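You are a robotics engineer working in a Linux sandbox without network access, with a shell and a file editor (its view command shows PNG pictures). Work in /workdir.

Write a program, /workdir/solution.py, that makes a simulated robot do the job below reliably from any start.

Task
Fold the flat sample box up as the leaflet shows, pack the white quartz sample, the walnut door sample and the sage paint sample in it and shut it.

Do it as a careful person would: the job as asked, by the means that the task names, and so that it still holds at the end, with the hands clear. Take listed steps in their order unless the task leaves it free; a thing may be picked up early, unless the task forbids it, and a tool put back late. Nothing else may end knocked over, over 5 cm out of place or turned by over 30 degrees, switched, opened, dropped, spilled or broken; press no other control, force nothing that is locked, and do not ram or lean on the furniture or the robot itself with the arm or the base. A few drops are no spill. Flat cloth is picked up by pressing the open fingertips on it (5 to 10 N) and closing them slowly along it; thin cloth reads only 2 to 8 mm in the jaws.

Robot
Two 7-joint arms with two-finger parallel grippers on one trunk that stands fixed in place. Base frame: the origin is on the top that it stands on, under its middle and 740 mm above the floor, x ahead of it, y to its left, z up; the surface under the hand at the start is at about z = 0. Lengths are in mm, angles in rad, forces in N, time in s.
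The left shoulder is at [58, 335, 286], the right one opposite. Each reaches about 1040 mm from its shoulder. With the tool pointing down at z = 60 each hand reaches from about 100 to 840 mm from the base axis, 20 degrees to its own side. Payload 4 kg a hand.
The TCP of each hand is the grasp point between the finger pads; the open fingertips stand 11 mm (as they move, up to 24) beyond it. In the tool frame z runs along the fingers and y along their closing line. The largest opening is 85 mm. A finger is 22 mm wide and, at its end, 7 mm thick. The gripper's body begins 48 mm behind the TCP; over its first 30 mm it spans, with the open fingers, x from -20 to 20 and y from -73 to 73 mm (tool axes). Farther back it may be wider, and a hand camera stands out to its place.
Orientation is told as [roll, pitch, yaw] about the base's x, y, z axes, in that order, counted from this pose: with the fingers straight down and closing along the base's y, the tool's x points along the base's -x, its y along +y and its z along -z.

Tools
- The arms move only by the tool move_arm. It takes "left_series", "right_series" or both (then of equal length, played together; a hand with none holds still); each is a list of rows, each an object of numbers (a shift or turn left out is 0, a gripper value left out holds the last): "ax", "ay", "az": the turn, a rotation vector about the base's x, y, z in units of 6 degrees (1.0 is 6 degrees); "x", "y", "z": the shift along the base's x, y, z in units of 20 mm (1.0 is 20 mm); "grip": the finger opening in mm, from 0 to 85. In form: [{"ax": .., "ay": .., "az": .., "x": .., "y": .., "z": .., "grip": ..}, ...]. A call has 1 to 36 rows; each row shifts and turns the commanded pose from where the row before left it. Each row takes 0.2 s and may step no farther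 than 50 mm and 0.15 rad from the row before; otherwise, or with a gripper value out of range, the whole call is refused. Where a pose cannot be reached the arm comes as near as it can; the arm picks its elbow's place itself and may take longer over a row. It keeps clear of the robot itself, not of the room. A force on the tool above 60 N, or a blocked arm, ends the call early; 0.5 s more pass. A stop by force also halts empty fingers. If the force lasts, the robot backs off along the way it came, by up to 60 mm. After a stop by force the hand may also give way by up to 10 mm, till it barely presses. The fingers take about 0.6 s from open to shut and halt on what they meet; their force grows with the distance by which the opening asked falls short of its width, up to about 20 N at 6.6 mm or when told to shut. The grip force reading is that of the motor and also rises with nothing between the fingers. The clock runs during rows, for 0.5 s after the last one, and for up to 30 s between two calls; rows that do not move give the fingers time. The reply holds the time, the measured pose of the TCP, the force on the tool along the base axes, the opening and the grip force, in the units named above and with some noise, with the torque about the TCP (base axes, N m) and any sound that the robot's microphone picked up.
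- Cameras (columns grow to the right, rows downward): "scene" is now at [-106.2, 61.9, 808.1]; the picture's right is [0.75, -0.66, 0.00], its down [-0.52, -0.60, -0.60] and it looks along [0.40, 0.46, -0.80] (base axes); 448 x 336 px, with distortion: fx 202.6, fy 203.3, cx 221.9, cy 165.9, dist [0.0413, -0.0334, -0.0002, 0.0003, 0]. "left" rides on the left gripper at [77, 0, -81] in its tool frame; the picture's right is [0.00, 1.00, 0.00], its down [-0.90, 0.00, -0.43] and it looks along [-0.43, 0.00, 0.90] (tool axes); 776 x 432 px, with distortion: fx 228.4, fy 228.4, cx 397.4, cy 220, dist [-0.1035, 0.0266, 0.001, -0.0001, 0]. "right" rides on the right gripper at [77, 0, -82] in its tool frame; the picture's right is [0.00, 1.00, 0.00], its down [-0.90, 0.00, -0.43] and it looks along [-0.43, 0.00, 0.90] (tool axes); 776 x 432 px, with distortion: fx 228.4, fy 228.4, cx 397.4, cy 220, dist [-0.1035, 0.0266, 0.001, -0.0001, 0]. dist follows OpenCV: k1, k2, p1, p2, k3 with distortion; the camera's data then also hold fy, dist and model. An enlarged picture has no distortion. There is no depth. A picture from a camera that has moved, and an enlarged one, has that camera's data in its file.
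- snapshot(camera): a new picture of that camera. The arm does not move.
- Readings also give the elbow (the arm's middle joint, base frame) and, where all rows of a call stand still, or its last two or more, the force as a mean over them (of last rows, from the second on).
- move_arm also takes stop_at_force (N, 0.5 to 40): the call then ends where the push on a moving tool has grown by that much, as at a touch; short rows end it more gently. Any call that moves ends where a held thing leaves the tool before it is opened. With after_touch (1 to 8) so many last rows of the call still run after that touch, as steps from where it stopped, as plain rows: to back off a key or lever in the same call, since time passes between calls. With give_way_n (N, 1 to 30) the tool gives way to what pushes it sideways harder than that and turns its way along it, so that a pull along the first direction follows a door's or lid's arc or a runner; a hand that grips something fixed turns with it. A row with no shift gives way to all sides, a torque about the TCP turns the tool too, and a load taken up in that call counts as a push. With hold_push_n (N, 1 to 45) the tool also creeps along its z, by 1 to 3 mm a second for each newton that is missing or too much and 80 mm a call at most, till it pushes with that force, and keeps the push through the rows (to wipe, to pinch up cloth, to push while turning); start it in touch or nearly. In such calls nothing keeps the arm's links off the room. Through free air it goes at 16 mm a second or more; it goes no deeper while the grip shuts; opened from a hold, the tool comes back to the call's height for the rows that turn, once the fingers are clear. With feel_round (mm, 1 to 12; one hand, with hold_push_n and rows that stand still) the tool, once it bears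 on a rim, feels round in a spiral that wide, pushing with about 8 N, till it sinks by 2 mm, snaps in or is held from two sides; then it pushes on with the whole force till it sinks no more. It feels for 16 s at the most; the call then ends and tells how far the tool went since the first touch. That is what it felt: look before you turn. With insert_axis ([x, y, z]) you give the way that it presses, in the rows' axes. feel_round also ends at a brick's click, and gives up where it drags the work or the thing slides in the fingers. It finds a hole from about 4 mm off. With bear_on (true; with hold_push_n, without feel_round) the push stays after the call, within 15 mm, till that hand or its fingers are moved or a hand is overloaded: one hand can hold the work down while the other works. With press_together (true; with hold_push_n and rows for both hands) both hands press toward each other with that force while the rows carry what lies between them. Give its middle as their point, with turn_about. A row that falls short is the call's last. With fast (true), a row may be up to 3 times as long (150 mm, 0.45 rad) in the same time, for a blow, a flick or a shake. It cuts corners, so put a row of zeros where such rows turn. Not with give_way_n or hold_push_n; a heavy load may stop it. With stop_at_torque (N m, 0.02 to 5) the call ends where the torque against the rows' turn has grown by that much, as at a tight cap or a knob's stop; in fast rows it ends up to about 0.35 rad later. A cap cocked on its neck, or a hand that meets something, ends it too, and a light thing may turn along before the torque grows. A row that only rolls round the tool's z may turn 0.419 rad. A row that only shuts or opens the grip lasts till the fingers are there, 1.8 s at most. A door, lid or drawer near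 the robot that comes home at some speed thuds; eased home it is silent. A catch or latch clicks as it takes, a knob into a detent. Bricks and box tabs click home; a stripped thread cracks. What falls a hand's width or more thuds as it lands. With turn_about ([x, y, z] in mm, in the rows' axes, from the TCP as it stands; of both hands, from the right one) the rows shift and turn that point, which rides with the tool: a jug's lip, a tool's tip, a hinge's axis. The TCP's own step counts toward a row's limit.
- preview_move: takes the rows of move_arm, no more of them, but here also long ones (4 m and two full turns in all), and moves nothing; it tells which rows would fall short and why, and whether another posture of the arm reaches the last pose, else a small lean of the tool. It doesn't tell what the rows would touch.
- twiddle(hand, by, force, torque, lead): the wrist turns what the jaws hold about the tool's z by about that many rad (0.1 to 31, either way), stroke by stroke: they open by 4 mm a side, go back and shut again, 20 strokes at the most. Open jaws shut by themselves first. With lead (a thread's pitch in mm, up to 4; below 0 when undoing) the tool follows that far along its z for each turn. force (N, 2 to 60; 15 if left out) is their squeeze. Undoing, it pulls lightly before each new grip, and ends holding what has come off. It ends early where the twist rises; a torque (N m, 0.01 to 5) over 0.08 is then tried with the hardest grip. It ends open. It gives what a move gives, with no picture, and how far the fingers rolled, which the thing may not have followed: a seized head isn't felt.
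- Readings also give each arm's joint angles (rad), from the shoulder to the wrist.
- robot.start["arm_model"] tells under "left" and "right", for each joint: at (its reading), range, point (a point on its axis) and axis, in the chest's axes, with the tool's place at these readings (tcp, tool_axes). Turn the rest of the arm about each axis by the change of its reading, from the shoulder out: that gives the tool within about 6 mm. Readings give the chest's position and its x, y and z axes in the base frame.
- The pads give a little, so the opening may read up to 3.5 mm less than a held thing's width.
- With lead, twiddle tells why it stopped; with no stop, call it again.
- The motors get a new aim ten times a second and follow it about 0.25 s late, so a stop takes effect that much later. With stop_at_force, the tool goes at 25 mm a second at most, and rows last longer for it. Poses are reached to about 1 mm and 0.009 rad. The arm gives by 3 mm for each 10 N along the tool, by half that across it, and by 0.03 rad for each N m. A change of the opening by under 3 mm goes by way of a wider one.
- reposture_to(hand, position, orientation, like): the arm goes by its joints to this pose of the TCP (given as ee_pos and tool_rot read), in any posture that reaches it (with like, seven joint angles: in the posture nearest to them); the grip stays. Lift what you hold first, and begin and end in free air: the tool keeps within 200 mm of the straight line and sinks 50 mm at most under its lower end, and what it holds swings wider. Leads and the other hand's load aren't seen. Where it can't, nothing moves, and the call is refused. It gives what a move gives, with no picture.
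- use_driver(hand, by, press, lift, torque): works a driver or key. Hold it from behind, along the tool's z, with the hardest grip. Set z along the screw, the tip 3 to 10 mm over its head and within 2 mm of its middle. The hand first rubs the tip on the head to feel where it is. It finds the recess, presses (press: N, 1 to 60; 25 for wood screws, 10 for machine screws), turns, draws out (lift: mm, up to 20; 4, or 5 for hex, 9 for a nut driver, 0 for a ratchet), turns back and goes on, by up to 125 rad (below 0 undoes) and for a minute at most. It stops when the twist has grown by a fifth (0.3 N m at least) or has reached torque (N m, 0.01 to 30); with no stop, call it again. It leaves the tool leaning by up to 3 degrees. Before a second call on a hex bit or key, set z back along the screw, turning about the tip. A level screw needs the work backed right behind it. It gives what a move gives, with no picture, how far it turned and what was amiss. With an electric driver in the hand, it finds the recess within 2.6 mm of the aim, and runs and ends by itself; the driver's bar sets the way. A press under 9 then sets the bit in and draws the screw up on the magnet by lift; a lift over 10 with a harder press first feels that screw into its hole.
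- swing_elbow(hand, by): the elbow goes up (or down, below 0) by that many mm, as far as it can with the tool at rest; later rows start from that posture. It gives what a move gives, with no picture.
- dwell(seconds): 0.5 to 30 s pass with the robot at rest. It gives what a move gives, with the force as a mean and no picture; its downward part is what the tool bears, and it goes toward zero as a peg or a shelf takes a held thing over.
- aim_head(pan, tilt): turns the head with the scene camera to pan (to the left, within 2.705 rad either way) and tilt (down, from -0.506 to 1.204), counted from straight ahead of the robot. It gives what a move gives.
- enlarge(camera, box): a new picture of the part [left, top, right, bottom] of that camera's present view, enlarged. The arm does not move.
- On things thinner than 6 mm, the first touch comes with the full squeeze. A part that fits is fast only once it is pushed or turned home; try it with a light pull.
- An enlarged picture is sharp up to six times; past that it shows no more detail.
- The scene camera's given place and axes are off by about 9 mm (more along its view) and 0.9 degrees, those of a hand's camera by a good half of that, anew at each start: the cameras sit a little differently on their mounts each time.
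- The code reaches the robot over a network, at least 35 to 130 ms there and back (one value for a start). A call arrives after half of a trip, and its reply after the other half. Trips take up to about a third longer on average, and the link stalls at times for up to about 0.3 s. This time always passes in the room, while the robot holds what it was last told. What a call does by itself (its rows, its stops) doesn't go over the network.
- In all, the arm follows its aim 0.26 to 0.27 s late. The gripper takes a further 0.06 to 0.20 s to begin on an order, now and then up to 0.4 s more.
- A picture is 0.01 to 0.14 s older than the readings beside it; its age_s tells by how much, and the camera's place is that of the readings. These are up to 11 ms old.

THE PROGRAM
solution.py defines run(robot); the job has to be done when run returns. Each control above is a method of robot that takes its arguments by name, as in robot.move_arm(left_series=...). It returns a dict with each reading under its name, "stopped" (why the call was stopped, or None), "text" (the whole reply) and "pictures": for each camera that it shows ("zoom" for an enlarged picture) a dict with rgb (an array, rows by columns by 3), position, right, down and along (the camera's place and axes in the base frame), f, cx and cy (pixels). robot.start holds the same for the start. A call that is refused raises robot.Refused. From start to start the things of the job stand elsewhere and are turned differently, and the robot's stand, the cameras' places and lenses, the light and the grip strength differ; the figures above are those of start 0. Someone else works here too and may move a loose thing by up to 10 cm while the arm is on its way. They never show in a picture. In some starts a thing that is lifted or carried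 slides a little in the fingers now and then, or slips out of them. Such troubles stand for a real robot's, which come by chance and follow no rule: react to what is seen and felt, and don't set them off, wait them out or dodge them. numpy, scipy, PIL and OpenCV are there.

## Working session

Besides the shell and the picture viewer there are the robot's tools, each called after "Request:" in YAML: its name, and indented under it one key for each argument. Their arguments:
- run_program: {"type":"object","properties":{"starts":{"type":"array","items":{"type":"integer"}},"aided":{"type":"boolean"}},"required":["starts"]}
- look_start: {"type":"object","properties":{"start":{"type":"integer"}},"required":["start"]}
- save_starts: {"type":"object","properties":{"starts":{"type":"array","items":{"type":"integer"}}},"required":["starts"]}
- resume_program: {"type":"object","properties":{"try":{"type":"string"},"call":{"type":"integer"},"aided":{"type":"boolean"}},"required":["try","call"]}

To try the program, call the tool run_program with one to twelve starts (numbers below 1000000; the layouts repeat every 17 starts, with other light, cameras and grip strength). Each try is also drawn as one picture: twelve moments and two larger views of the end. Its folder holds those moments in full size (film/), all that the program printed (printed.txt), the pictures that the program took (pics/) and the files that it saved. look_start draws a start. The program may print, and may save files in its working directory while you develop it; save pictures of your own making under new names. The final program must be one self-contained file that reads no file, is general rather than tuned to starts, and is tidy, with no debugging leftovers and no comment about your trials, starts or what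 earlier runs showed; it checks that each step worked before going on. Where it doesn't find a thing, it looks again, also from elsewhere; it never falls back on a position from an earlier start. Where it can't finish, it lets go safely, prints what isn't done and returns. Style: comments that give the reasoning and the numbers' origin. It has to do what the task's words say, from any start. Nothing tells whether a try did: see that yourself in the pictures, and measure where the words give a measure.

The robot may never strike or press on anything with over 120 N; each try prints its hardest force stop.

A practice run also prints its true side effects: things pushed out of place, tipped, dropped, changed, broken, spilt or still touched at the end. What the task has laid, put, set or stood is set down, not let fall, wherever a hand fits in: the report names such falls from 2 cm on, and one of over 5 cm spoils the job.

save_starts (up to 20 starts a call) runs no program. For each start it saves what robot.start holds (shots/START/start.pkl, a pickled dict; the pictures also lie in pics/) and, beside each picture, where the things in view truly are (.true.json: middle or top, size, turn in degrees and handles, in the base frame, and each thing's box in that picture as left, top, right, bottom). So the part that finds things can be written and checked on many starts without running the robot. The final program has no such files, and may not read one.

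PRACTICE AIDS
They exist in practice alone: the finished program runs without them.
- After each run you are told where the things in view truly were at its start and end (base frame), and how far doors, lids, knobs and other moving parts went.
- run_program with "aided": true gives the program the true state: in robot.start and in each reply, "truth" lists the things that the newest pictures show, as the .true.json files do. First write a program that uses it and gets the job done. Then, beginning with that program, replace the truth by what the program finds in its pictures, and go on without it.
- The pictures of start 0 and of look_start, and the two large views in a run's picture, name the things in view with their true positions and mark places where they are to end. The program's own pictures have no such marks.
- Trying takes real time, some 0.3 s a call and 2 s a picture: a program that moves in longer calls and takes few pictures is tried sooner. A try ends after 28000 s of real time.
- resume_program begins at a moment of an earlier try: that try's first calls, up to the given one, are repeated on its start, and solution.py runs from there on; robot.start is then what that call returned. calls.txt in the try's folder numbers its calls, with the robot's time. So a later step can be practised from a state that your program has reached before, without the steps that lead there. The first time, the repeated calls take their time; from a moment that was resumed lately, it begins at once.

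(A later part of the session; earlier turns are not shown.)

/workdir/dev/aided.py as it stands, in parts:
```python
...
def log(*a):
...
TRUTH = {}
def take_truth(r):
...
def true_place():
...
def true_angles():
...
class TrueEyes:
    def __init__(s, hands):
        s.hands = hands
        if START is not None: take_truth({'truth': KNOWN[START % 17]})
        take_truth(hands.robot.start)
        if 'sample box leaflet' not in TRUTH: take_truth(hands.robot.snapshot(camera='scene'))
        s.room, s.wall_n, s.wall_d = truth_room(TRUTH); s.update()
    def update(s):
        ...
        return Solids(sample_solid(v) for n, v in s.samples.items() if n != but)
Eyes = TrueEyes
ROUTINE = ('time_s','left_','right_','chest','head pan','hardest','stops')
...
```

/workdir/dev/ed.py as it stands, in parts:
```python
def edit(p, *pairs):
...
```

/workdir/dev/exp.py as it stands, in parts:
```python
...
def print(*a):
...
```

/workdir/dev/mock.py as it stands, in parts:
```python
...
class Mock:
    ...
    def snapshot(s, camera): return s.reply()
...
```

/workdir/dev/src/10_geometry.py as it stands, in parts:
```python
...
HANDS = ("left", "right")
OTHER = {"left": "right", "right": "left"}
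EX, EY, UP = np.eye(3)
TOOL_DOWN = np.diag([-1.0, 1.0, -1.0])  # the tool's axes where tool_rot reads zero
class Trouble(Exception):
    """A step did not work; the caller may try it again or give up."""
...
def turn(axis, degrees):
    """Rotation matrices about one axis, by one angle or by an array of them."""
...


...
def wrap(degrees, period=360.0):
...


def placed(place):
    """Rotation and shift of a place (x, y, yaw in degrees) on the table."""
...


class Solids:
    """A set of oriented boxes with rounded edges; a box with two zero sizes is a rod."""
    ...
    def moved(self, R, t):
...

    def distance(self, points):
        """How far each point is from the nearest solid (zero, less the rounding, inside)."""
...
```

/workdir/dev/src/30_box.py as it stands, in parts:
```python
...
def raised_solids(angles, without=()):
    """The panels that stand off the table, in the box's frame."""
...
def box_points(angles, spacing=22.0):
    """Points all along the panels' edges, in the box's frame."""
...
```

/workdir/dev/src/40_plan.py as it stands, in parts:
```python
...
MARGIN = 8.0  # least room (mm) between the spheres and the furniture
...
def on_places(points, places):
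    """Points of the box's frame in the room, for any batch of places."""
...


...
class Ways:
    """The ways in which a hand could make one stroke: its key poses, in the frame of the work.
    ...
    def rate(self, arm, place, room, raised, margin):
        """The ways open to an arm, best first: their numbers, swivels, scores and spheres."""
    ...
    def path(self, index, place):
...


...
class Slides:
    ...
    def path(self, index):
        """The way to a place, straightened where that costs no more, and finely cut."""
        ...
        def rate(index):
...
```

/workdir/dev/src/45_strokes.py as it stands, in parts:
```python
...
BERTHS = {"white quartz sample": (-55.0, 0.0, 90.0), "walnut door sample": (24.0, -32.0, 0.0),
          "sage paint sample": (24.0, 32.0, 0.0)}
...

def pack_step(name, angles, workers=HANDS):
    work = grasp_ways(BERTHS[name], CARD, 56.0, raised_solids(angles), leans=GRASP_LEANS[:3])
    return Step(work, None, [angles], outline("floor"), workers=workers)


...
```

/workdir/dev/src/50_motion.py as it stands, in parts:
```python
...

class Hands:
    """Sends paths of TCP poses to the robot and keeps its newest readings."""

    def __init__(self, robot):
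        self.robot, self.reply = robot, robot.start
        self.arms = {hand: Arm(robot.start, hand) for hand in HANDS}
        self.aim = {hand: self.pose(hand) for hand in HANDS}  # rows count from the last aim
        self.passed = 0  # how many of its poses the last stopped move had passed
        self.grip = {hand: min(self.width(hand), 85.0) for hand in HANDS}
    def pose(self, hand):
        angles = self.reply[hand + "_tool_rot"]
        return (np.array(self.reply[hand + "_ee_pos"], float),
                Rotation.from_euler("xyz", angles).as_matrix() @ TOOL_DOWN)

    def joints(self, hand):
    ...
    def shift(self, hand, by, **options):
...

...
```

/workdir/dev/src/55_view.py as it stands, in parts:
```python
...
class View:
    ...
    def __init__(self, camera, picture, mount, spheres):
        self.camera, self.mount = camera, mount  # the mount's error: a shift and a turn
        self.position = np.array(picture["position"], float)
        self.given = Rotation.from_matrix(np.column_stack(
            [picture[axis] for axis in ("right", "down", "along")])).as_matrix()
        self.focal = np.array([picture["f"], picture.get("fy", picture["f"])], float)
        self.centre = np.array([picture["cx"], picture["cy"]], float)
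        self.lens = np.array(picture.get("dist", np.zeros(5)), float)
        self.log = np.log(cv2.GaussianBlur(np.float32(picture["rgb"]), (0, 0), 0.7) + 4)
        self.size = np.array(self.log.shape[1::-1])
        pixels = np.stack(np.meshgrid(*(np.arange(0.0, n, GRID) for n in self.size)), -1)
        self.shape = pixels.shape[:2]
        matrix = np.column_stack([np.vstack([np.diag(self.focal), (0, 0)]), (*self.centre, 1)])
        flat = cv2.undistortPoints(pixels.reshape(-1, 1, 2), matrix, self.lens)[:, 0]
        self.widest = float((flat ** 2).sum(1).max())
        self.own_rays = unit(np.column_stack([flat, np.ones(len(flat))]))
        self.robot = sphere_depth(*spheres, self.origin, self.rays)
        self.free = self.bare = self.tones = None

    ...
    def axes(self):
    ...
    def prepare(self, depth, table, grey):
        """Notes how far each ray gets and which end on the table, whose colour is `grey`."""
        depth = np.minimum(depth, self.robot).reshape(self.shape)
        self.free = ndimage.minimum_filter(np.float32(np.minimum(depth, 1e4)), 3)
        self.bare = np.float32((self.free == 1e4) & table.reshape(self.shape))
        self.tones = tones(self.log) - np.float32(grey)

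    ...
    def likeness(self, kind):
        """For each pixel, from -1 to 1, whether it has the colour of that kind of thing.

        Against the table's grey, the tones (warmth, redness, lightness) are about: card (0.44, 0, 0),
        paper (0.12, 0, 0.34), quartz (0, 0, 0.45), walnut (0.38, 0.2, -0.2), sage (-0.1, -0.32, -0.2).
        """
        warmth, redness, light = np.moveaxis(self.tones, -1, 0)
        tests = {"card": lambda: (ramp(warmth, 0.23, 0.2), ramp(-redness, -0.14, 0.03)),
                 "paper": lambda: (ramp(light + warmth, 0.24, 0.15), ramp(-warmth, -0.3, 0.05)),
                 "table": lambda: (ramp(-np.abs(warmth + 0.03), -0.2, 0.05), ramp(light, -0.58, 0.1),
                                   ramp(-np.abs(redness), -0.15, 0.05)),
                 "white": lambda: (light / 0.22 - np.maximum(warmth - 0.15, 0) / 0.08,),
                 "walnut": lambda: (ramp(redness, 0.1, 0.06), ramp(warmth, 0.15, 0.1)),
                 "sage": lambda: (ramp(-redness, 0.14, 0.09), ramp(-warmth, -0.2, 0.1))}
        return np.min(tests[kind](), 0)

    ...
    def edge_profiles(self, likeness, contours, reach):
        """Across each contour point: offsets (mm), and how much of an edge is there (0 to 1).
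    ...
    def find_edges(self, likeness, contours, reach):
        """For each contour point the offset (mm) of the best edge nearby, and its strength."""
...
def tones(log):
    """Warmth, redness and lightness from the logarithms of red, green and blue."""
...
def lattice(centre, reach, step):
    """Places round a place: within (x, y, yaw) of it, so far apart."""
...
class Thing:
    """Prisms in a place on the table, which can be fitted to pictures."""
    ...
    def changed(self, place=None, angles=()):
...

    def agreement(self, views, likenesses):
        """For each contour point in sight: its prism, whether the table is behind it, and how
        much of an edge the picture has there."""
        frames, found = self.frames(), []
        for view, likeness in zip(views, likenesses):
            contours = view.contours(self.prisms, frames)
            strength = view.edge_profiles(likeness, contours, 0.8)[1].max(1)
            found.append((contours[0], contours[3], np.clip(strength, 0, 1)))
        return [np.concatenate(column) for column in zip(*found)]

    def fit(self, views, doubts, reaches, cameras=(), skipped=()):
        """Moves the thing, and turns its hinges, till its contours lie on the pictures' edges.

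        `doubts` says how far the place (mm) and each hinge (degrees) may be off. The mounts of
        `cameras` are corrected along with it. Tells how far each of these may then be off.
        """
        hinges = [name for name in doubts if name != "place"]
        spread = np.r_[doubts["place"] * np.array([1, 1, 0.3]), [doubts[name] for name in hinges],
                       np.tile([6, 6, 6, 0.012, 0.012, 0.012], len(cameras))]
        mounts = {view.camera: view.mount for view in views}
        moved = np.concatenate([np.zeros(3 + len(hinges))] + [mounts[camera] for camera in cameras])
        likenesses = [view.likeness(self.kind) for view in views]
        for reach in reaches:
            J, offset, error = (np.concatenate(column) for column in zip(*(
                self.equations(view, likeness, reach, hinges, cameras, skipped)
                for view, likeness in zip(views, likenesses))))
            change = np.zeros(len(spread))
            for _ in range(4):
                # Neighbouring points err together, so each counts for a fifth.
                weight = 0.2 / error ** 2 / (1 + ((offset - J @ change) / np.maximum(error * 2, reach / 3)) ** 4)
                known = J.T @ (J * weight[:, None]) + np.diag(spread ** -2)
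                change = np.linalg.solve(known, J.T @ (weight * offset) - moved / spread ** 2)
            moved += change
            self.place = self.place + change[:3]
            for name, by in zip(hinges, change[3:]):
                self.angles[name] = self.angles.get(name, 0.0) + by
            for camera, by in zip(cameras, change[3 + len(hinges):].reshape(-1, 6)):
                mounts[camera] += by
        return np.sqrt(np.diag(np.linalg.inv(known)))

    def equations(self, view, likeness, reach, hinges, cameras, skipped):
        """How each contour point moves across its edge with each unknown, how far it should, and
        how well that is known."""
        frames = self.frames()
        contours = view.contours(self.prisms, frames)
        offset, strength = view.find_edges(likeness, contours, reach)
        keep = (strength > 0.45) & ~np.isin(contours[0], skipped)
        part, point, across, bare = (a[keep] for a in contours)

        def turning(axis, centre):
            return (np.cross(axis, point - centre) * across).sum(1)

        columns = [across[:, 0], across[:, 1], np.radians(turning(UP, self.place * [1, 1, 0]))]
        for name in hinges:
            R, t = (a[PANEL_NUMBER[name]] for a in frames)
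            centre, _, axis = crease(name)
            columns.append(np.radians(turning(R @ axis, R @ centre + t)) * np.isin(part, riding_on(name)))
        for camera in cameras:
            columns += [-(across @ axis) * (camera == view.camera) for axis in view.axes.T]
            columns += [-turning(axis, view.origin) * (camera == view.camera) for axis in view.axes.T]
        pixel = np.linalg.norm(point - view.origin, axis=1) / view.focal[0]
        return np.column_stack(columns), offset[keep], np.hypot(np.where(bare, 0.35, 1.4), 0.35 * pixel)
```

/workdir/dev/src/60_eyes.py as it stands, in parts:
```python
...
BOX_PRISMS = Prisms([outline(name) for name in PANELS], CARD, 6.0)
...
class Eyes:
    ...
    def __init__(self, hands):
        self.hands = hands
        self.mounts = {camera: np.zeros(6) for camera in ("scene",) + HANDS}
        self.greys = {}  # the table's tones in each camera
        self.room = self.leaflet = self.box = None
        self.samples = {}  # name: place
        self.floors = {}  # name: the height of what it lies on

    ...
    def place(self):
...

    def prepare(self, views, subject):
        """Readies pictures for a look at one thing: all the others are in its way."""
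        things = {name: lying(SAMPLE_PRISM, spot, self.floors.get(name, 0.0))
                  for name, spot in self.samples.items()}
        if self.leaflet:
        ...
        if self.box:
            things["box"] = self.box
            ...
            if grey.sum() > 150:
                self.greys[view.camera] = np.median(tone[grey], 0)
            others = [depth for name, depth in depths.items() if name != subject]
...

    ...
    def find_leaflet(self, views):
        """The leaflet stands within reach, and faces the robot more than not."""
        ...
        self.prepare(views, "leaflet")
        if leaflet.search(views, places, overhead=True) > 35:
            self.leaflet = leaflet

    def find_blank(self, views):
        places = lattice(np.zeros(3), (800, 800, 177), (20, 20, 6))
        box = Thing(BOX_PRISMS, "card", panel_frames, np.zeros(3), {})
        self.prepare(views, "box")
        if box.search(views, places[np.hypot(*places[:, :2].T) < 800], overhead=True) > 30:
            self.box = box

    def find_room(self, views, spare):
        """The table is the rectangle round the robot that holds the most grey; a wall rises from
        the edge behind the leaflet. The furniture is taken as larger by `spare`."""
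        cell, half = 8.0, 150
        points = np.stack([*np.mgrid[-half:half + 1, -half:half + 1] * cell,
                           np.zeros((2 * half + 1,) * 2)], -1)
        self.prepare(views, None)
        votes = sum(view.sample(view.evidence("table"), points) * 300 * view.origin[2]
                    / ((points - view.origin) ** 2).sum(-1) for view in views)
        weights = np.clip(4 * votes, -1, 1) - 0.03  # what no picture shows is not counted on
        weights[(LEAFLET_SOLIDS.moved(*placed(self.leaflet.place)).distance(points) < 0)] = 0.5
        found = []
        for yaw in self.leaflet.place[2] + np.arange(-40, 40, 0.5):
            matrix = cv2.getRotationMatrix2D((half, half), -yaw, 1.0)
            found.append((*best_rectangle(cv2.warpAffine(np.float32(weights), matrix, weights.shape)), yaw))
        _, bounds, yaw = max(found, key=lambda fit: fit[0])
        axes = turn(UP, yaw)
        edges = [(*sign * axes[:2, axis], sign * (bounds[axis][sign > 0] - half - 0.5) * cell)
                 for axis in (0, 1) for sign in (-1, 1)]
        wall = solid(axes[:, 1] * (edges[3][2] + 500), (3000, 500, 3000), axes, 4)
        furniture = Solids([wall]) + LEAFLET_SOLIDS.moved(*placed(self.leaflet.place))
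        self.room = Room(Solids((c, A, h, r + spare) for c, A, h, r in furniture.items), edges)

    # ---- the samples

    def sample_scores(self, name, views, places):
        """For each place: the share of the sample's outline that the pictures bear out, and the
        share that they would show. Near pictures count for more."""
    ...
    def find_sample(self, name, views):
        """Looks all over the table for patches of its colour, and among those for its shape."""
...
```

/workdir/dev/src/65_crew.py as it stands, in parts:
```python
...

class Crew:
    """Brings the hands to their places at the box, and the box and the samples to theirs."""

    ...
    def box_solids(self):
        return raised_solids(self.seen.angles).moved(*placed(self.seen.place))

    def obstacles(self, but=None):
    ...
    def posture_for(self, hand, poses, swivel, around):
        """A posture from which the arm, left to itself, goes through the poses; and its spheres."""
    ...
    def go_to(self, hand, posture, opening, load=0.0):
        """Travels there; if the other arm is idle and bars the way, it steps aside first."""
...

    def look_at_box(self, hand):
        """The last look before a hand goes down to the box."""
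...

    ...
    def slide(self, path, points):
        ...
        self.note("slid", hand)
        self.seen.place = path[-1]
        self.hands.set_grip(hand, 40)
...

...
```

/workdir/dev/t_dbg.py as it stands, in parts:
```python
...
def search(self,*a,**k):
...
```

```bash
cd /workdir && cp -r dev/src tmp/src_v3 && python3 - <<'EOF'
from dev.ed import edit
edit('10_geometry.py', ('OTHER = {', 'CAMERAS = ("scene",) + HANDS\nOTHER = {'))
edit('55_view.py',
 (('    def agreement(self, views, likenesses):', '    def fit(self'), '''    def agreement(self, views, reach=0.8):
        """For each contour point in sight: its prism, whether the table is behind it, and how
        much of an edge the picture has within `reach` mm of it."""
        frames, found = self.frames(), []
        for view in views:
            contours = view.contours(self.prisms, frames)
            strength = view.edge_profiles(view.likeness(self.kind), contours, reach)[1].max(1)
            found.append((contours[0], contours[3], np.clip(strength, 0, 1)))
        return [np.concatenate(column) for column in zip(*found)]

    def borne_out(self, views, reach=0.8):
        """The share of its outline against the table that the pictures show in its place."""
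        _, bare, strength = self.agreement(views, reach)
        return (strength[bare] > 0.45).sum() / (bare.sum() + 4)

'''),
 ('''        warmth, redness, light = np.moveaxis(self.tones, -1, 0)
''','''        if kind in self.likenesses:
            return self.likenesses[kind]
        warmth, redness, light = np.moveaxis(self.tones, -1, 0)
'''),
 ('        return np.min(tests[kind](), 0)', '        return self.likenesses.setdefault(kind, np.min(tests[kind](), 0))'),
 ('self.free = self.bare = self.tones = None', 'self.free = self.bare = self.tones = self.likenesses = None'),
 ('        self.tones = tones(self.log) - np.float32(grey)', '        self.tones, self.likenesses = tones(self.log) - np.float32(grey), {}'),
 ('''        likenesses = [view.likeness(self.kind) for view in views]
        for reach''', '        for reach'),
 ('''                self.equations(view, likeness, reach, hinges, cameras, skipped)
                for view, likeness in zip(views, likenesses))))''', '''                self.equations(view, reach, hinges, cameras, skipped) for view in views)))'''),
 ('def equations(self, view, likeness, reach', 'def equations(self, view, reach'),
 ('offset, strength = view.find_edges(likeness, contours, reach)', 'offset, strength = view.find_edges(view.likeness(self.kind), contours, reach)'),
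)
edit('60_eyes.py',
 ('for camera in ("scene",) + HANDS}', 'for camera in CAMERAS}'),
 ('''                self.greys[view.camera] = np.median(tone[grey], 0)''',
  '''                # Until the leaflet is found, its lighter and warmer paper is among these pixels.
                self.greys[view.camera] = np.percentile(tone[grey], 50 if self.leaflet else 25, axis=0)'''),
 ('''    def prepare(self, views, subject):''', '''    def head_views(self, pans):
        """Pictures of the table from the head, turned to these sides."""
        for pan in pans:
            reply = self.hands.robot.aim_head(pan=float(pan), tilt=1.1)
            yield self.view("scene", reply if reply.get("pictures") else None)

    def lens(self, hand):
        """The place of a hand's camera in the tool's frame."""
        start = self.hands.robot.start
        P, R = tool_pose(start, hand)
        return R.T @ (start["pictures"][hand]["position"] - P)

    def prepare(self, views, subject):'''),
 (('        if leaflet.search(views', '    def find_room'), '''        leaflet.search(views, places, overhead=True)
        self.leaflet = leaflet

    def find_blank(self, views):
        places = lattice(np.zeros(3), (800, 800, 177), (20, 20, 6))
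        box = Thing(BOX_PRISMS, "card", panel_frames, np.zeros(3), {})
        self.prepare(views, "box")
        box.search(views, places[np.hypot(*places[:, :2].T) < 800], overhead=True)
        self.box = box

    def follow_blank(self, view):
        """Finds the blank again in a picture whose camera's mount is not yet known."""
        for reach in ((0, 0, 0), (120, 120, 36)):
            box = self.box.changed()
            box.search([view], lattice(box.place, reach, (20, 20, 6)))
            box.fit([view], {"place": 10}, (6, 4))
            if box.borne_out([view], 4) > 0.6:
                self.box = box
                return True
        return False

    def calibrate(self, close, far):
        """Fits the blank's place and the cameras' mounts to pictures taken from several sides;
        tells if they all agree then."""
        for reaches in ((10, 7, 5, 3), (3, 2, 1.5, 1.5)):
            self.prepare(close, "box")
            self.box.fit(close, {"place": 15}, reaches, HANDS)
        self.prepare(far, "box")
        self.box.fit(far, {"place": 0.1}, (20, 12, 8), ["scene"])
        return min(self.box.borne_out([view]) for view in close) > 0.7

    def follow_leaflet(self, views):
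        self.prepare(views, "leaflet")
        self.leaflet.fit(views, {"place": 15}, (14, 8, 5, 3))
        return np.mean(self.leaflet.agreement(views, 3)[2] > 0.45) > 0.6

'''))
edit('50_motion.py',
 ('''        angles = self.reply[hand + "_tool_rot"]
        return (np.array(self.reply[hand + "_ee_pos"], float),
                Rotation.from_euler("xyz", angles).as_matrix() @ TOOL_DOWN)
''','''        return tool_pose(self.reply, hand)
'''),
 ('class Hands:', '''def tool_pose(reply, hand):
    return (np.array(reply[hand + "_ee_pos"], float),
            Rotation.from_euler("xyz", reply[hand + "_tool_rot"]).as_matrix() @ TOOL_DOWN)


class Hands:'''))
edit('45_strokes.py', ('''def pack_step(''', '''def sight_ways(lens, target, distances):
    """Poses in which a hand's camera has the target in the part of its view above the fingers."""
    def make(heading, lean, distance):
        R = turn(UP, heading) @ turn(EY, lean) @ TOOL_DOWN
        P = target - R @ (lens + distance * turn(EY, -15) @ UP)
        return [P, P], [R, R], [85, 85]

    return Ways(make, [((distance - distances[0]) / 12, (heading, lean, distance)) for distance in distances
                       for heading in range(0, 360, 30) for lean in (15, -3, -20, -35)])


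def pack_step('''))
edit('65_crew.py', ('''    def look_at_box(self, hand):''', '''    def view_from_elsewhere(self, hand, points, earlier, distances=(300, 370, 440)):
        """Takes a hand to where its camera sees most of these points, and from another side than
        the earlier views did; gives its picture, or None."""
        lens, around = self.seen.lens(hand), self.around(hand)
        ways = sight_ways(lens, points.mean(0), distances)
        still = self.obstacles() + self.box_solids()
        numbers, swivels, scores, _ = ways.rate(self.arms[hand], np.zeros(3),
                                                around if self.holder else still, Solids(), 2.5 * MARGIN)
        R = ways.R[numbers, 0]
        lenses = ways.P[numbers, 0] + R @ lens
        rays = points - lenses[:, None]
        x, y, z = np.moveaxis(rays @ R, -1, 0)
        passed = lenses[:, None, None] + rays[:, :, None] * np.linspace(0.2, 0.85, 12)[:, None]
        shown = ((np.abs(y) < 1.2 * z) & (x < 0.25 * z) & (x > -0.85 * z)
                 & (around.distance(passed).min(-1) > 0))
        worth = scores + 60 * shown.mean(1) - np.linalg.norm(lenses - self.hands.pose(hand)[0], axis=1) / 40
        for view in earlier:
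            turned = 1 - R[:, :, 1] @ view.axes[:, 0]
            worth -= 25 * np.exp(-turned) + 25 * np.exp(-np.linalg.norm(lenses - view.origin, axis=1) / 120)
        for i in np.argsort(-worth)[:8]:
            found = self.posture_for(hand, ways.path(numbers[i], np.zeros(3)), swivels[i], still)
            if found:
                try:
                    self.go_to(hand, found[0], 85.0)
                    return self.seen.view(hand)
                except NoRoute:
                    continue
        return None

    def survey(self):
        """Finds the leaflet, the table, the blank and the samples, and the cameras' mounts.

        The head's pictures show things to some 20 mm, which is enough to move the hands about.
        """
        seen = self.seen
        far = [seen.view(camera, self.hands.robot.start) for camera in CAMERAS]
        far += seen.head_views((-0.9, 0.9, 0.0))
        seen.find_leaflet(far)
        seen.find_blank(far)
        seen.find_room(far, 20.0)
        self.trace("first", seen.leaflet.place, seen.place, seen.room.edges[:, 2])
        for hand in HANDS:
            self.hands.shift(hand, max(OVER_LEAFLET - self.hands.pose(hand)[0][2], 0) * UP, step=25.0)
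        taken, close = [], []
        for hand in HANDS * 8:
            view = self.view_from_elsewhere(hand, on_places(box_points({}, 120.0), seen.place),
                                            [v for v in taken if v.camera == hand])
            if view is None:
                continue
            taken.append(view)
            before = seen.place.copy()
            if not seen.follow_blank(view):
                self.trace("lost")
                seen.find_blank([view, *seen.head_views((-0.9, 0.9, 0.0))])
                continue
            self.trace("close", seen.place)
            close = close * bool(np.linalg.norm((seen.place - before) * [1, 1, 3]) < 30) + [view]
            if all(sum(v.camera == h for v in close) >= 3 for h in HANDS):
                if seen.calibrate(close, [v for v in far if v.camera == "scene"]):
                    break
                self.trace("disagree", [seen.box.borne_out([view]) for view in close])
                close = close[2:]
        else:
            raise Trouble("the flat box is not to be found")
        self.trace("leaflet", seen.follow_leaflet(far + taken), seen.leaflet.place)
        seen.find_room(far + taken, 0.0)
        for name in BERTHS:
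            self.trace(name, *[round(100 * v) for v in seen.find_sample(name, taken)], seen.samples.get(name))

    def look_at_box(self, hand):'''),
 ('''class Crew:''', '''OVER_LEAFLET = 330.0  # a TCP this high clears the leaflet, whose top is at 265 mm


class Crew:'''),
 ('''        self.seen.place = path[-1]''', '''        self.seen.box.place = path[-1]'''),
 ('''        return raised_solids(self.seen.angles).moved(*placed(self.seen.place))''','''        return raised_solids(self.seen.angles).moved(*placed(self.seen.place))'''))
EOF
cat dev/ed.py dev/build.sh
cat > dev/data.py <<'EOF'

# ---- dev only: real survey, true tracking, everything pickled
import pickle
def packed_reply(r):
    r = dict(r); r['pictures'] = {c: {**p, 'rgb': cv2.imencode('.png', p['rgb'])[1]} for c, p in r.get('pictures', {}).items()}
    return r
COUNT = [0]
def keep(tag, r, **more):
    COUNT[0] += 1; take_truth(r)
    with open('data.pkl', 'ab') as f: pickle.dump(dict(tag=tag, reply=packed_reply(r), truth=dict(TRUTH), **more), f)
class DataEyes(RealEyes):
    step = None
    def view(s, camera, reply=None):
        reply = reply or s.hands.robot.snapshot(camera=camera)
        keep('survey', reply, camera=camera, hands=packed_reply({**s.hands.reply, 'pictures': {}}))
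        return RealEyes.view(s, camera, reply)
    def update(s):
        s.box.place = true_place(); s.box.angles = true_angles()
        s.samples = {n: np.array([*t['centre'][:2], t['yaw']]) for n, t in TRUTH.items() if n.endswith(' sample')}
    def look(s, hand):
        import sys
        why = sys._getframe(1).f_code.co_name
        prior = dict(place=s.place.copy(), angles=dict(s.angles), samples={n: v.copy() for n, v in s.samples.items()})
        for camera in [hand] + (['scene'] if why in ('do', 'run') else []):
            keep(why, s.hands.robot.snapshot(camera=camera), camera=camera, hands=packed_reply({**s.hands.reply, 'pictures': {}}), prior=prior, step=s.step)
        s.update()
        lf = TRUTH['sample box leaflet']
        if np.linalg.norm(np.array(lf['centre'][:2]) - s.leaflet.place[:2]) > 8: log('LEAFLET AT', lf['centre'], lf['yaw'])
Eyes = DataEyes
def setup(job):
    t0 = time.process_time(); job.survey(); e = job.seen
    def err(p, x, d=0, per=360): return np.r_[p[:2]-x['centre'][:2], wrap(p[2]-x['yaw']-d, per)]
    msg = ('SURVEY', f"t={job.hands.reply['time_s']:.0f} cpu={time.process_time()-t0:.0f}", 'leaf', err(e.leaflet.place, TRUTH['sample box leaflet']), 'box', err(e.place, TRUTH['flat sample box'], -90),
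          *[err(e.samples[n], TRUTH[n], 0, 180) if n in e.samples and n in TRUTH else None for n in BERTHS], e.room.edges[:, 2])
    log(*msg); print(*msg); log({c: m * [1, 1, 1, 57, 57, 57] for c, m in e.mounts.items()})
    with open('data.pkl', 'ab') as f: pickle.dump(dict(tag='state', mounts=e.mounts, edges=e.room.edges, leaflet=e.leaflet.place, greys=e.greys), f)
    e.update()
    inner = job.do
    def do(index, *a):
        e.step = index; return inner(index, *a)
    job.do = do
EOF
sed -i 's/^Eyes = TrueEyes/RealEyes = Eyes; Eyes = TrueEyes/' dev/aided.py
sed -i 's/        s.room, s.wall_n, s.wall_d = truth_room(TRUTH); s.update()/        s.room, s.wall_n, s.wall_d = truth_room(TRUTH); s.box = s; s.update()/' dev/aided.py
printf 'LAST_STEP = -1\n' > dev/x0.py
dev/build.sh dev/truthroom.py dev/aided.py dev/run1.py dev/data.py dev/x0.py; cd dev; python3 t_dbg.py 1 2 5 7 11
```

```text
def edit(p, *pairs):
    p='/workdir/dev/src/'+p if '/' not in p else p
    s=open(p).read()
    for a,b in pairs:
        if isinstance(a,tuple):
            i=s.index(a[0]); j=s.index(a[1],i) if a[1] else len(s); s=s[:i]+b+s[j:]
        else:
            assert a in s,(p,a); s=s.replace(a,b)
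    open(p,'w').write(s)
#!/bin/bash
# usage: build.sh [extra dev files...]
cd /workdir; cat dev/src/*.py "$@" > solution.py; python3 -m py_compile solution.py
1 67.0 [ 1 -7  0] 26.0 [-1 -6  1] {'scene': array([-0.1, -0.1,  4.9], dtype=float32)}
2 40.0 [-23   0  -2] 40.0 [-21   1   0] {'scene': array([ 0., -0.,  5.], dtype=float32)}
5 46.0 [16 11  0] 33.0 [-1  7  1] {'scene': array([ 0., -0.,  5.], dtype=float32)}
7 55.0 [12  3  0] 38.0 [7 6 1] {'scene': array([ 0. , -0. ,  4.9], dtype=float32)}
11 62.0 [ -8 -11  -1] 35.0 [-6 -7  0] {'scene': array([-0. , -0. ,  5.1], dtype=float32)}
```

Request:
run_program:
  starts: [1,2,6,11]
  aided: true

```text
start 1: the program crashed; ended at 200 s after 65 calls; force stops 0; side effects: none; picture: runs/060_start1/film.png
truly, at the start (base frame, mm): flat sample box middle [121.0, -169.0, 2.0], turned 176.0 degrees; white quartz sample middle [94.0, 168.0, 10.0], turned -63.0 degrees; flat sample box inside top [121.0, -170.0, 3.0], turned 176.0 degrees; walnut door sample middle [3.0, 200.0, 10.0], turned 96.0 degrees; sage paint sample middle [273.0, 34.0, 10.0], turned 117.0 degrees; sample box leaflet middle [359.0, -283.0, 133.0], turned -92.0 degrees; flat sample box left side middle [238.0, -177.0, 2.0], turned to 0.0 degrees (shut 90.0, open 0.0); flat sample box left front ear middle [246.0, -54.0, 2.0], turned to -0.0 degrees (shut 90.0, open 0.0); flat sample box left back ear middle [230.0, -298.0, 2.0], turned to 0.0 degrees (shut 90.0, open 0.0); flat sample box front wall middle [130.0, -47.0, 2.0], turned to -0.0 degrees (shut 90.0, open 0.0); flat sample box wall top middle [132.0, -18.0, 2.0], turned to -0.0 degrees (shut 90.0, open 0.0); flat sample box inner wall middle [133.0, 10.0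, 2.0], turned to 0.0 degrees (shut 90.0, open 0.0); flat sample box left lid wing middle [211.0, -418.0, 2.0], turned to 0.0 degrees (shut 90.0, open 0.0); flat sample box back wall middle [113.0, -291.0, 2.0], turned to -0.0 degrees (shut 90.0, open 0.0)
truly, at the end (base frame, mm): flat sample box middle [121.0, -169.0, 2.0], turned 176.0 degrees; white quartz sample middle [94.0, 168.0, 10.0], turned -63.0 degrees; flat sample box inside top [121.0, -170.0, 3.0], turned 176.0 degrees; walnut door sample middle [3.0, 200.0, 10.0], turned 96.0 degrees; sage paint sample middle [273.0, 34.0, 10.0], turned 117.0 degrees; sample box leaflet middle [359.0, -283.0, 133.0], turned -92.0 degrees; flat sample box left side middle [238.0, -177.0, 2.0], turned to 0.0 degrees (shut 90.0, open 0.0); flat sample box back wall middle [113.0, -291.0, 2.0], turned to -0.0 degrees (shut 90.0, open 0.0); flat sample box left back ear middle [230.0, -298.0, 2.0], turned to 0.0 degrees (shut 90.0, open 0.0); flat sample box right side middle [4.0, -161.0, 2.0], turned to 0.0 degrees (shut 90.0, open 0.0); flat sample box front wall middle [130.0, -47.0, 2.0], turned to -0.0 degrees (shut 90.0, open 0.0); flat sample box right back ear middle [-4.0, -282.0, 2.0], turned to 0.0 degrees (shut 90.0, open 0.0); flat sample box left front ear middle [246.0, -54.0, 2.0], turned to -0.0 degrees (shut 90.0, open 0.0); flat sample box wall top middle [132.0, -18.0, 2.0], turned to -0.0 degrees (shut 90.0, open 0.0); flat sample box lid middle [105.0, -407.0, 2.0], turned to 0.0 degrees (shut 90.0, open 0.0); flat sample box right front ear middle [13.0, -38.0, 2.0], turned to -0.0 degrees (shut 90.0, open 0.0)
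truly, parts that move: flat sample box left side turns from 90 (shut) to 0 (open) degrees: 0 at the start, 0 to 0 on the way, 0 at the end; flat sample box left front ear turns from 90 (shut) to 0 (open) degrees: -0 at the start, -0 to -0 on the way, -0 at the end; flat sample box left back ear turns from 90 (shut) to 0 (open) degrees: 0 at the start, 0 to 0 on the way, 0 at the end; flat sample box front wall turns from 90 (shut) to 0 (open) degrees: -0 at the start, -0 to -0 on the way, -0 at the end; flat sample box wall top turns from 90 (shut) to 0 (open) degrees: -0 at the start, -0 to -0 on the way, -0 at the end; flat sample box inner wall turns from 90 (shut) to 0 (open) degrees: 0 at the start, 0 to 0 on the way, 0 at the end; flat sample box left lid wing turns from 90 (shut) to 0 (open) degrees: 0 at the start, 0 to 0 on the way, 0 at the end; flat sample box back wall turns from 90 (shut) to 0 (open) degrees: -0 at the start, -0 to -0 on the way, -0 at the end
Traceback (most recent call last):
  File "solution.py", line 1259, in reposture
    self.reply = self.robot.reposture_to(hand=hand, position=P.tolist(),
                 ~~~~~~~~~~~~~~~~~~~~~~~^^^^^^^^^^^^^^^^^^^^^^^^^^^^^^^^
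Refused: it found no way there; nothing moved

During handling of the above exception, another exception occurred:

Traceback (most recent call last):
  File "solution.py", line 2685, in run
    setup(job)
    ~~~~~^^^^^
  File "solution.py", line 2749, in setup
    t0 = time.process_time(); job.survey(); e = job.seen
                              ~~~~~~~~~~^^
  File "solution.py", line 2039, in survey
    view = self.view_from_elsewhere(hand, on_places(box_points({}, 120.0), seen.place),
  File "solution.py", line 2017, in view_from_elsewhere
    self.go_to(hand, found[0], 85.0)
    ~~~~~~~~~~^^^^^^^^^^^^^^^^^^^^^^
  File "solution.py", line 1990, in go_to
    if self.hands.travel(hand, posture, self.around(hand), self.rng, opening, load):
       ~~~~~~~~~~~~~~~~~^^^^^^^^^^^^^^^^^^^^^^^^^^^^^^^^^^^^^^^^^^^^^^^^^^^^^^^^^^^
  File "solution.py", line 1306, in travel
    self.reposture(hand, q)
    ~~~~~~~~~~~~~~^^^^^^^^^
  File "solution.py", line 1262, in reposture
    raise Trouble(f"the {hand} arm refused a posture: {refusal}")
<run_path>.Trouble: the right arm refused a posture: it found no way there; nothing moved

start 2: the program ran to its end; ended at 140 s after 38 calls; force stops 0; side effects: none; picture: runs/060_start2/film.png
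truly, at the start (base frame, mm): flat sample box middle [281.0, 279.0, 2.0], turned 120.0 degrees; white quartz sample middle [613.0, 469.0, 10.0], turned 138.0 degrees; flat sample box inside top [279.0, 278.0, 3.0], turned 120.0 degrees; walnut door sample middle [466.0, 532.0, 10.0], turned -146.0 degrees; sage paint sample middle [548.0, 257.0, 10.0], turned 127.0 degrees; sample box leaflet middle [348.0, -45.0, 133.0], turned -130.0 degrees; flat sample box left side middle [340.0, 178.0, 2.0], turned to 0.0 degrees (shut 90.0, open 0.0); flat sample box left back ear middle [235.0, 116.0, 2.0], turned to 0.0 degrees (shut 90.0, open 0.0); flat sample box left front ear middle [445.0, 240.0, 2.0], turned to -0.0 degrees (shut 90.0, open 0.0); flat sample box right front ear middle [327.0, 442.0, 2.0], turned to -0.0 degrees (shut 90.0, open 0.0); flat sample box wall top middle [411.0, 355.0, 2.0], turned to -0.0 degrees (shut 90.0, open 0.0); flat sample box inner wall middle [435.0, 370.0, 2.0], turned to 0.0 degrees (shut 90.0, open 0.0); flat sample box left lid wing middle [126.0, 63.0, 2.0], turned to 0.0 degrees (shut 90.0, open 0.0); flat sample box front wall middle [386.0, 341.0, 2.0], turned to -0.0 degrees (shut 90.0, open 0.0); flat sample box back wall middle [175.0, 217.0, 2.0], turned to -0.0 degrees (shut 90.0, open 0.0); flat sample box right side middle [221.0, 380.0, 2.0], turned to 0.0 degrees (shut 90.0, open 0.0)
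truly, at the end (base frame, mm): flat sample box middle [281.0, 279.0, 2.0], turned 120.0 degrees; white quartz sample middle [613.0, 469.0, 10.0], turned 138.0 degrees; flat sample box inside top [279.0, 278.0, 3.0], turned 120.0 degrees; walnut door sample middle [466.0, 532.0, 10.0], turned -146.0 degrees; sage paint sample middle [548.0, 257.0, 10.0], turned 127.0 degrees; flat sample box left back ear middle [235.0, 116.0, 2.0], turned to 0.0 degrees (shut 90.0, open 0.0); flat sample box back wall middle [175.0, 217.0, 2.0], turned to -0.0 degrees (shut 90.0, open 0.0); flat sample box left lid wing middle [126.0, 63.0, 2.0], turned to 0.0 degrees (shut 90.0, open 0.0); flat sample box lid middle [74.0, 157.0, 2.0], turned to 0.0 degrees (shut 90.0, open 0.0); flat sample box left side middle [340.0, 178.0, 2.0], turned to 0.0 degrees (shut 90.0, open 0.0); flat sample box right back ear middle [116.0, 318.0, 2.0], turned to 0.0 degrees (shut 90.0, open 0.0); flat sample box right lid wing middle [17.0, 248.0, 2.0], turned to 0.0 degrees (shut 90.0, open 0.0); flat sample box lid flap middle [-23.0, 100.0, 2.0], turned to 0.0 degrees (shut 90.0, open 0.0); flat sample box wall top middle [411.0, 355.0, 2.0], turned to -0.0 degrees (shut 90.0, open 0.0); flat sample box inner wall middle [435.0, 370.0, 2.0], turned to 0.0 degrees (shut 90.0, open 0.0); flat sample box front wall middle [386.0, 341.0, 2.0], turned to -0.0 degrees (shut 90.0, open 0.0)
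truly, parts that move: flat sample box left side turns from 90 (shut) to 0 (open) degrees: 0 at the start, 0 to 0 on the way, 0 at the end; flat sample box left back ear turns from 90 (shut) to 0 (open) degrees: 0 at the start, 0 to 0 on the way, 0 at the end; flat sample box left front ear turns from 90 (shut) to 0 (open) degrees: -0 at the start, -0 to -0 on the way, -0 at the end; flat sample box right front ear turns from 90 (shut) to 0 (open) degrees: -0 at the start, -0 to -0 on the way, -0 at the end; flat sample box wall top turns from 90 (shut) to 0 (open) degrees: -0 at the start, -0 to -0 on the way, -0 at the end; flat sample box inner wall turns from 90 (shut) to 0 (open) degrees: 0 at the start, 0 to 0 on the way, 0 at the end; flat sample box left lid wing turns from 90 (shut) to 0 (open) degrees: 0 at the start, 0 to 0 on the way, 0 at the end; flat sample box front wall turns from 90 (shut) to 0 (open) degrees: -0 at the start, -0 to -0 on the way, -0 at the end
SURVEY t=115 cpu=59 leaf [ 0.  -1.2  0.4] box [0.  0.4 0.4] [-3.  -5.6  0.5] [-4.  -5.3 -0.5] [-8.1  7.1 -1.5] [948. 348. 260. 436.]

start 6: the program ran to its end; ended at 156 s after 43 calls; force stops 0; side effects: none; picture: runs/060_start6/film.png
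truly, at the start (base frame, mm): flat sample box middle [195.0, 233.0, 2.0], turned 133.0 degrees; white quartz sample middle [433.0, 568.0, 10.0], turned -107.0 degrees; flat sample box inside top [194.0, 232.0, 3.0], turned 133.0 degrees; walnut door sample middle [545.0, 510.0, 10.0], turned -173.0 degrees; sage paint sample middle [477.0, 319.0, 10.0], turned 21.0 degrees; sample box leaflet middle [344.0, -49.0, 133.0], turned -137.0 degrees; flat sample box left side middle [275.0, 148.0, 2.0], turned to 0.0 degrees (shut 90.0, open 0.0); flat sample box left front ear middle [364.0, 232.0, 2.0], turned to -0.0 degrees (shut 90.0, open 0.0); flat sample box left back ear middle [187.0, 65.0, 2.0], turned to 0.0 degrees (shut 90.0, open 0.0); flat sample box inner wall middle [325.0, 357.0, 2.0], turned to 0.0 degrees (shut 90.0, open 0.0); flat sample box wall top middle [305.0, 337.0, 2.0], turned to -0.0 degrees (shut 90.0, open 0.0); flat sample box right front ear middle [204.0, 403.0, 2.0], turned to -0.0 degrees (shut 90.0, open 0.0); flat sample box front wall middle [284.0, 317.0, 2.0], turned to -0.0 degrees (shut 90.0, open 0.0); flat sample box back wall middle [106.0, 149.0, 2.0], turned to -0.0 degrees (shut 90.0, open 0.0); flat sample box left lid wing middle [92.0, -11.0, 2.0], turned to 0.0 degrees (shut 90.0, open 0.0)
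truly, at the end (base frame, mm): flat sample box middle [195.0, 233.0, 2.0], turned 133.0 degrees; white quartz sample middle [433.0, 568.0, 10.0], turned -107.0 degrees; flat sample box inside top [194.0, 232.0, 3.0], turned 133.0 degrees; walnut door sample middle [545.0, 510.0, 10.0], turned -173.0 degrees; sage paint sample middle [477.0, 319.0, 10.0], turned 21.0 degrees; flat sample box back wall middle [106.0, 149.0, 2.0], turned to -0.0 degrees (shut 90.0, open 0.0); flat sample box left back ear middle [187.0, 65.0, 2.0], turned to 0.0 degrees (shut 90.0, open 0.0); flat sample box lid middle [21.0, 69.0, 2.0], turned to 0.0 degrees (shut 90.0, open 0.0); flat sample box left lid wing middle [92.0, -11.0, 2.0], turned to 0.0 degrees (shut 90.0, open 0.0); flat sample box right back ear middle [26.0, 235.0, 2.0], turned to 0.0 degrees (shut 90.0, open 0.0); flat sample box left side middle [275.0, 148.0, 2.0], turned to 0.0 degrees (shut 90.0, open 0.0); flat sample box right lid wing middle [-55.0, 145.0, 2.0], turned to 0.0 degrees (shut 90.0, open 0.0); flat sample box right side middle [114.0, 319.0, 2.0], turned to 0.0 degrees (shut 90.0, open 0.0); flat sample box lid flap middle [-61.0, -8.0, 2.0], turned to 0.0 degrees (shut 90.0, open 0.0); sample box leaflet middle [344.0, -49.0, 133.0], turned -137.0 degrees; flat sample box front wall middle [284.0, 317.0, 2.0], turned to -0.0 degrees (shut 90.0, open 0.0)
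truly, parts that move: flat sample box left side turns from 90 (shut) to 0 (open) degrees: 0 at the start, 0 to 0 on the way, 0 at the end; flat sample box left front ear turns from 90 (shut) to 0 (open) degrees: -0 at the start, -0 to -0 on the way, -0 at the end; flat sample box left back ear turns from 90 (shut) to 0 (open) degrees: 0 at the start, 0 to 0 on the way, 0 at the end; flat sample box inner wall turns from 90 (shut) to 0 (open) degrees: 0 at the start, 0 to 0 on the way, 0 at the end; flat sample box wall top turns from 90 (shut) to 0 (open) degrees: -0 at the start, -0 to -0 on the way, -0 at the end; flat sample box right front ear turns from 90 (shut) to 0 (open) degrees: -0 at the start, -0 to -0 on the way, -0 at the end; flat sample box front wall turns from 90 (shut) to 0 (open) degrees: -0 at the start, -0 to -0 on the way, -0 at the end; flat sample box back wall turns from 90 (shut) to 0 (open) degrees: -0 at the start, -0 to -0 on the way, -0 at the end
SURVEY t=129 cpu=65 leaf [-3.3 -1.5  0.3] box [ 0.3 -0.9 -0.1] [-0.3 -8.7 -2. ] [  5.1 -17.3  15.5] [-4.4 -5.7  1.5] [900. 396. 260. 436.]

start 11: the program ran to its end; ended at 145 s after 45 calls; force stops 0; side effects: none; picture: runs/060_start11/film.png
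truly, at the start (base frame, mm): flat sample box middle [286.0, 342.0, 2.0], turned 140.0 degrees; white quartz sample middle [338.0, 626.0, 10.0], turned 53.0 degrees; flat sample box inside top [285.0, 341.0, 3.0], turned 140.0 degrees; walnut door sample middle [481.0, 609.0, 10.0], turned 148.0 degrees; sage paint sample middle [537.0, 470.0, 10.0], turned 136.0 degrees; sample box leaflet middle [423.0, 71.0, 133.0], turned -131.0 degrees; flat sample box inner wall middle [402.0, 479.0, 2.0], turned to 0.0 degrees (shut 90.0, open 0.0); flat sample box wall top middle [384.0, 457.0, 2.0], turned to -0.0 degrees (shut 90.0, open 0.0); flat sample box left back ear middle [297.0, 174.0, 2.0], turned to 0.0 degrees (shut 90.0, open 0.0); flat sample box front wall middle [365.0, 435.0, 2.0], turned to -0.0 degrees (shut 90.0, open 0.0); flat sample box left lid wing middle [211.0, 88.0, 2.0], turned to 0.0 degrees (shut 90.0, open 0.0); flat sample box left front ear middle [455.0, 360.0, 2.0], turned to -0.0 degrees (shut 90.0, open 0.0); flat sample box left side middle [376.0, 266.0, 2.0], turned to 0.0 degrees (shut 90.0, open 0.0); flat sample box right front ear middle [276.0, 511.0, 2.0], turned to -0.0 degrees (shut 90.0, open 0.0); flat sample box back wall middle [207.0, 249.0, 2.0], turned to -0.0 degrees (shut 90.0, open 0.0); flat sample box lid middle [131.0, 160.0, 2.0], turned to 0.0 degrees (shut 90.0, open 0.0)
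truly, at the end (base frame, mm): flat sample box middle [286.0, 342.0, 2.0], turned 140.0 degrees; white quartz sample middle [338.0, 626.0, 10.0], turned 53.0 degrees; flat sample box inside top [285.0, 341.0, 3.0], turned 140.0 degrees; walnut door sample middle [481.0, 609.0, 10.0], turned 148.0 degrees; sage paint sample middle [537.0, 470.0, 10.0], turned 136.0 degrees; flat sample box lid middle [131.0, 160.0, 2.0], turned to 0.0 degrees (shut 90.0, open 0.0); flat sample box left lid wing middle [211.0, 88.0, 2.0], turned to 0.0 degrees (shut 90.0, open 0.0); flat sample box back wall middle [207.0, 249.0, 2.0], turned to -0.0 degrees (shut 90.0, open 0.0); flat sample box lid flap middle [59.0, 74.0, 2.0], turned to 0.0 degrees (shut 90.0, open 0.0); flat sample box right lid wing middle [48.0, 226.0, 2.0], turned to 0.0 degrees (shut 90.0, open 0.0); flat sample box left back ear middle [297.0, 174.0, 2.0], turned to 0.0 degrees (shut 90.0, open 0.0); flat sample box wall top middle [384.0, 457.0, 2.0], turned to -0.0 degrees (shut 90.0, open 0.0); flat sample box inner wall middle [402.0, 479.0, 2.0], turned to 0.0 degrees (shut 90.0, open 0.0); flat sample box front wall middle [365.0, 435.0, 2.0], turned to -0.0 degrees (shut 90.0, open 0.0); flat sample box right front ear middle [276.0, 511.0, 2.0], turned to -0.0 degrees (shut 90.0, open 0.0); flat sample box right back ear middle [118.0, 325.0, 2.0], turned to 0.0 degrees (shut 90.0, open 0.0)
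truly, parts that move: flat sample box inner wall turns from 90 (shut) to 0 (open) degrees: 0 at the start, 0 to 0 on the way, 0 at the end; flat sample box wall top turns from 90 (shut) to 0 (open) degrees: -0 at the start, -0 to -0 on the way, -0 at the end; flat sample box left back ear turns from 90 (shut) to 0 (open) degrees: 0 at the start, 0 to 0 on the way, 0 at the end; flat sample box front wall turns from 90 (shut) to 0 (open) degrees: -0 at the start, -0 to -0 on the way, -0 at the end; flat sample box left lid wing turns from 90 (shut) to 0 (open) degrees: 0 at the start, 0 to 0 on the way, 0 at the end; flat sample box left front ear turns from 90 (shut) to 0 (open) degrees: -0 at the start, -0 to -0 on the way, -0 at the end; flat sample box left side turns from 90 (shut) to 0 (open) degrees: 0 at the start, 0 to 0 on the way, 0 at the end; flat sample box right front ear turns from 90 (shut) to 0 (open) degrees: -0 at the start, -0 to -0 on the way, -0 at the end
SURVEY t=118 cpu=61 leaf [-2.  -0.8  0.1] box [ 0.3  0.3 -0.6] [-0.7 -3.4 -2.5] [ 0.3 -5.  -2. ] [335.   27.3  74. ] [996. 300. 260. 436.]
```

```bash
cd /workdir && for k in 1 11; do cat runs/060_start$k/log.txt | cut -c1-200; done; tail -12 runs/060_start1/calls.txt | cut -c1-330; ls -la runs/060_start11
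```

```text
   first [ 360. -290.  -92.] [ 120. -170.   86.] [444. 852. 108. 596.]
   lost
   close [ 136. -160.   86.]
   close [ 117. -172.   86.]
   close [ 106. -163.   86.]
   close [ 116. -185.   87.]
   close [ 104. -169.   87.]
   close [ 119. -169.   87.]
   disagree [np.float64(0.8045454545454546), np.float64(0.8955223880597015), np.float64(0.9461538461538461), np.float64(0.868421052631579), np.float64(0.9746835443037974), np.float64(0.692771084337349
   first [ 420.   65. -132.] [285. 340.  50.] [996. 300. 260. 428.]
   close [282. 344.  49.]
   close [287. 339.  50.]
   close [288. 339.  49.]
   close [280. 338.  50.]
   close [283. 340.  49.]
   close [289. 340.  50.]
   leaflet True [ 421.   70. -131.]
   white quartz sample 97 100 [337. 623.  50.]
   walnut door sample 89 95 [481. 604. -34.]
   sage paint sample 63 81 [872. 497.  30.]
SURVEY t=118 cpu=61 leaf [-2.  -0.8  0.1] box [ 0.3  0.3 -0.6] [-0.7 -3.4 -2.5] [ 0.3 -5.  -2. ] [335.   27.3  74. ] [996. 300. 260. 436.]
{'scene': array([-4.1, -3.6,  2.5,  0.2,  0. , -0.6]), 'left': array([ 1.9, -4.6, -4.2, -0.4, -0.1,  0. ]), 'right': array([ 4. , -1.5,  5.4, -0.2, -0.3,  0.5])}
box=[286. 342.  50.]t0
53 171.3 s reposture_to
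54 174.4 s reposture_to
55 174.5 s snapshot
56 176.9 s move_arm
57 178.4 s reposture_to
58 178.5 s snapshot
59 187.1 s move_arm
60 188.8 s move_arm
61 190.8 s reposture_to
62 191.0 s snapshot
63 198.2 s reposture_to
64 200.2 s reposture_to
total 7756
drwxr-xr-x  4 agent agent    4096 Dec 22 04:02 .
drwxr-xr-x 68 agent agent    4096 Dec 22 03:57 ..
-rw-r--r--  1 agent agent     927 Jan  1  1970 calls.txt
-rw-r--r--  1 agent agent 6294017 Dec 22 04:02 data.pkl
drwxr-xr-x  2 agent agent    4096 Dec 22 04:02 film
-rw-r--r--  1 agent agent 1466275 Jan  1  1970 film.png
-rw-r--r--  1 agent agent     720 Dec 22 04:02 log.txt
drwxr-xr-x  2 agent agent    4096 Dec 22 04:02 pics
-rw-r--r--  1 agent agent     139 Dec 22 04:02 printed.txt
-rw-r--r--  1 agent agent  144415 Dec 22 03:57 solution.py
```

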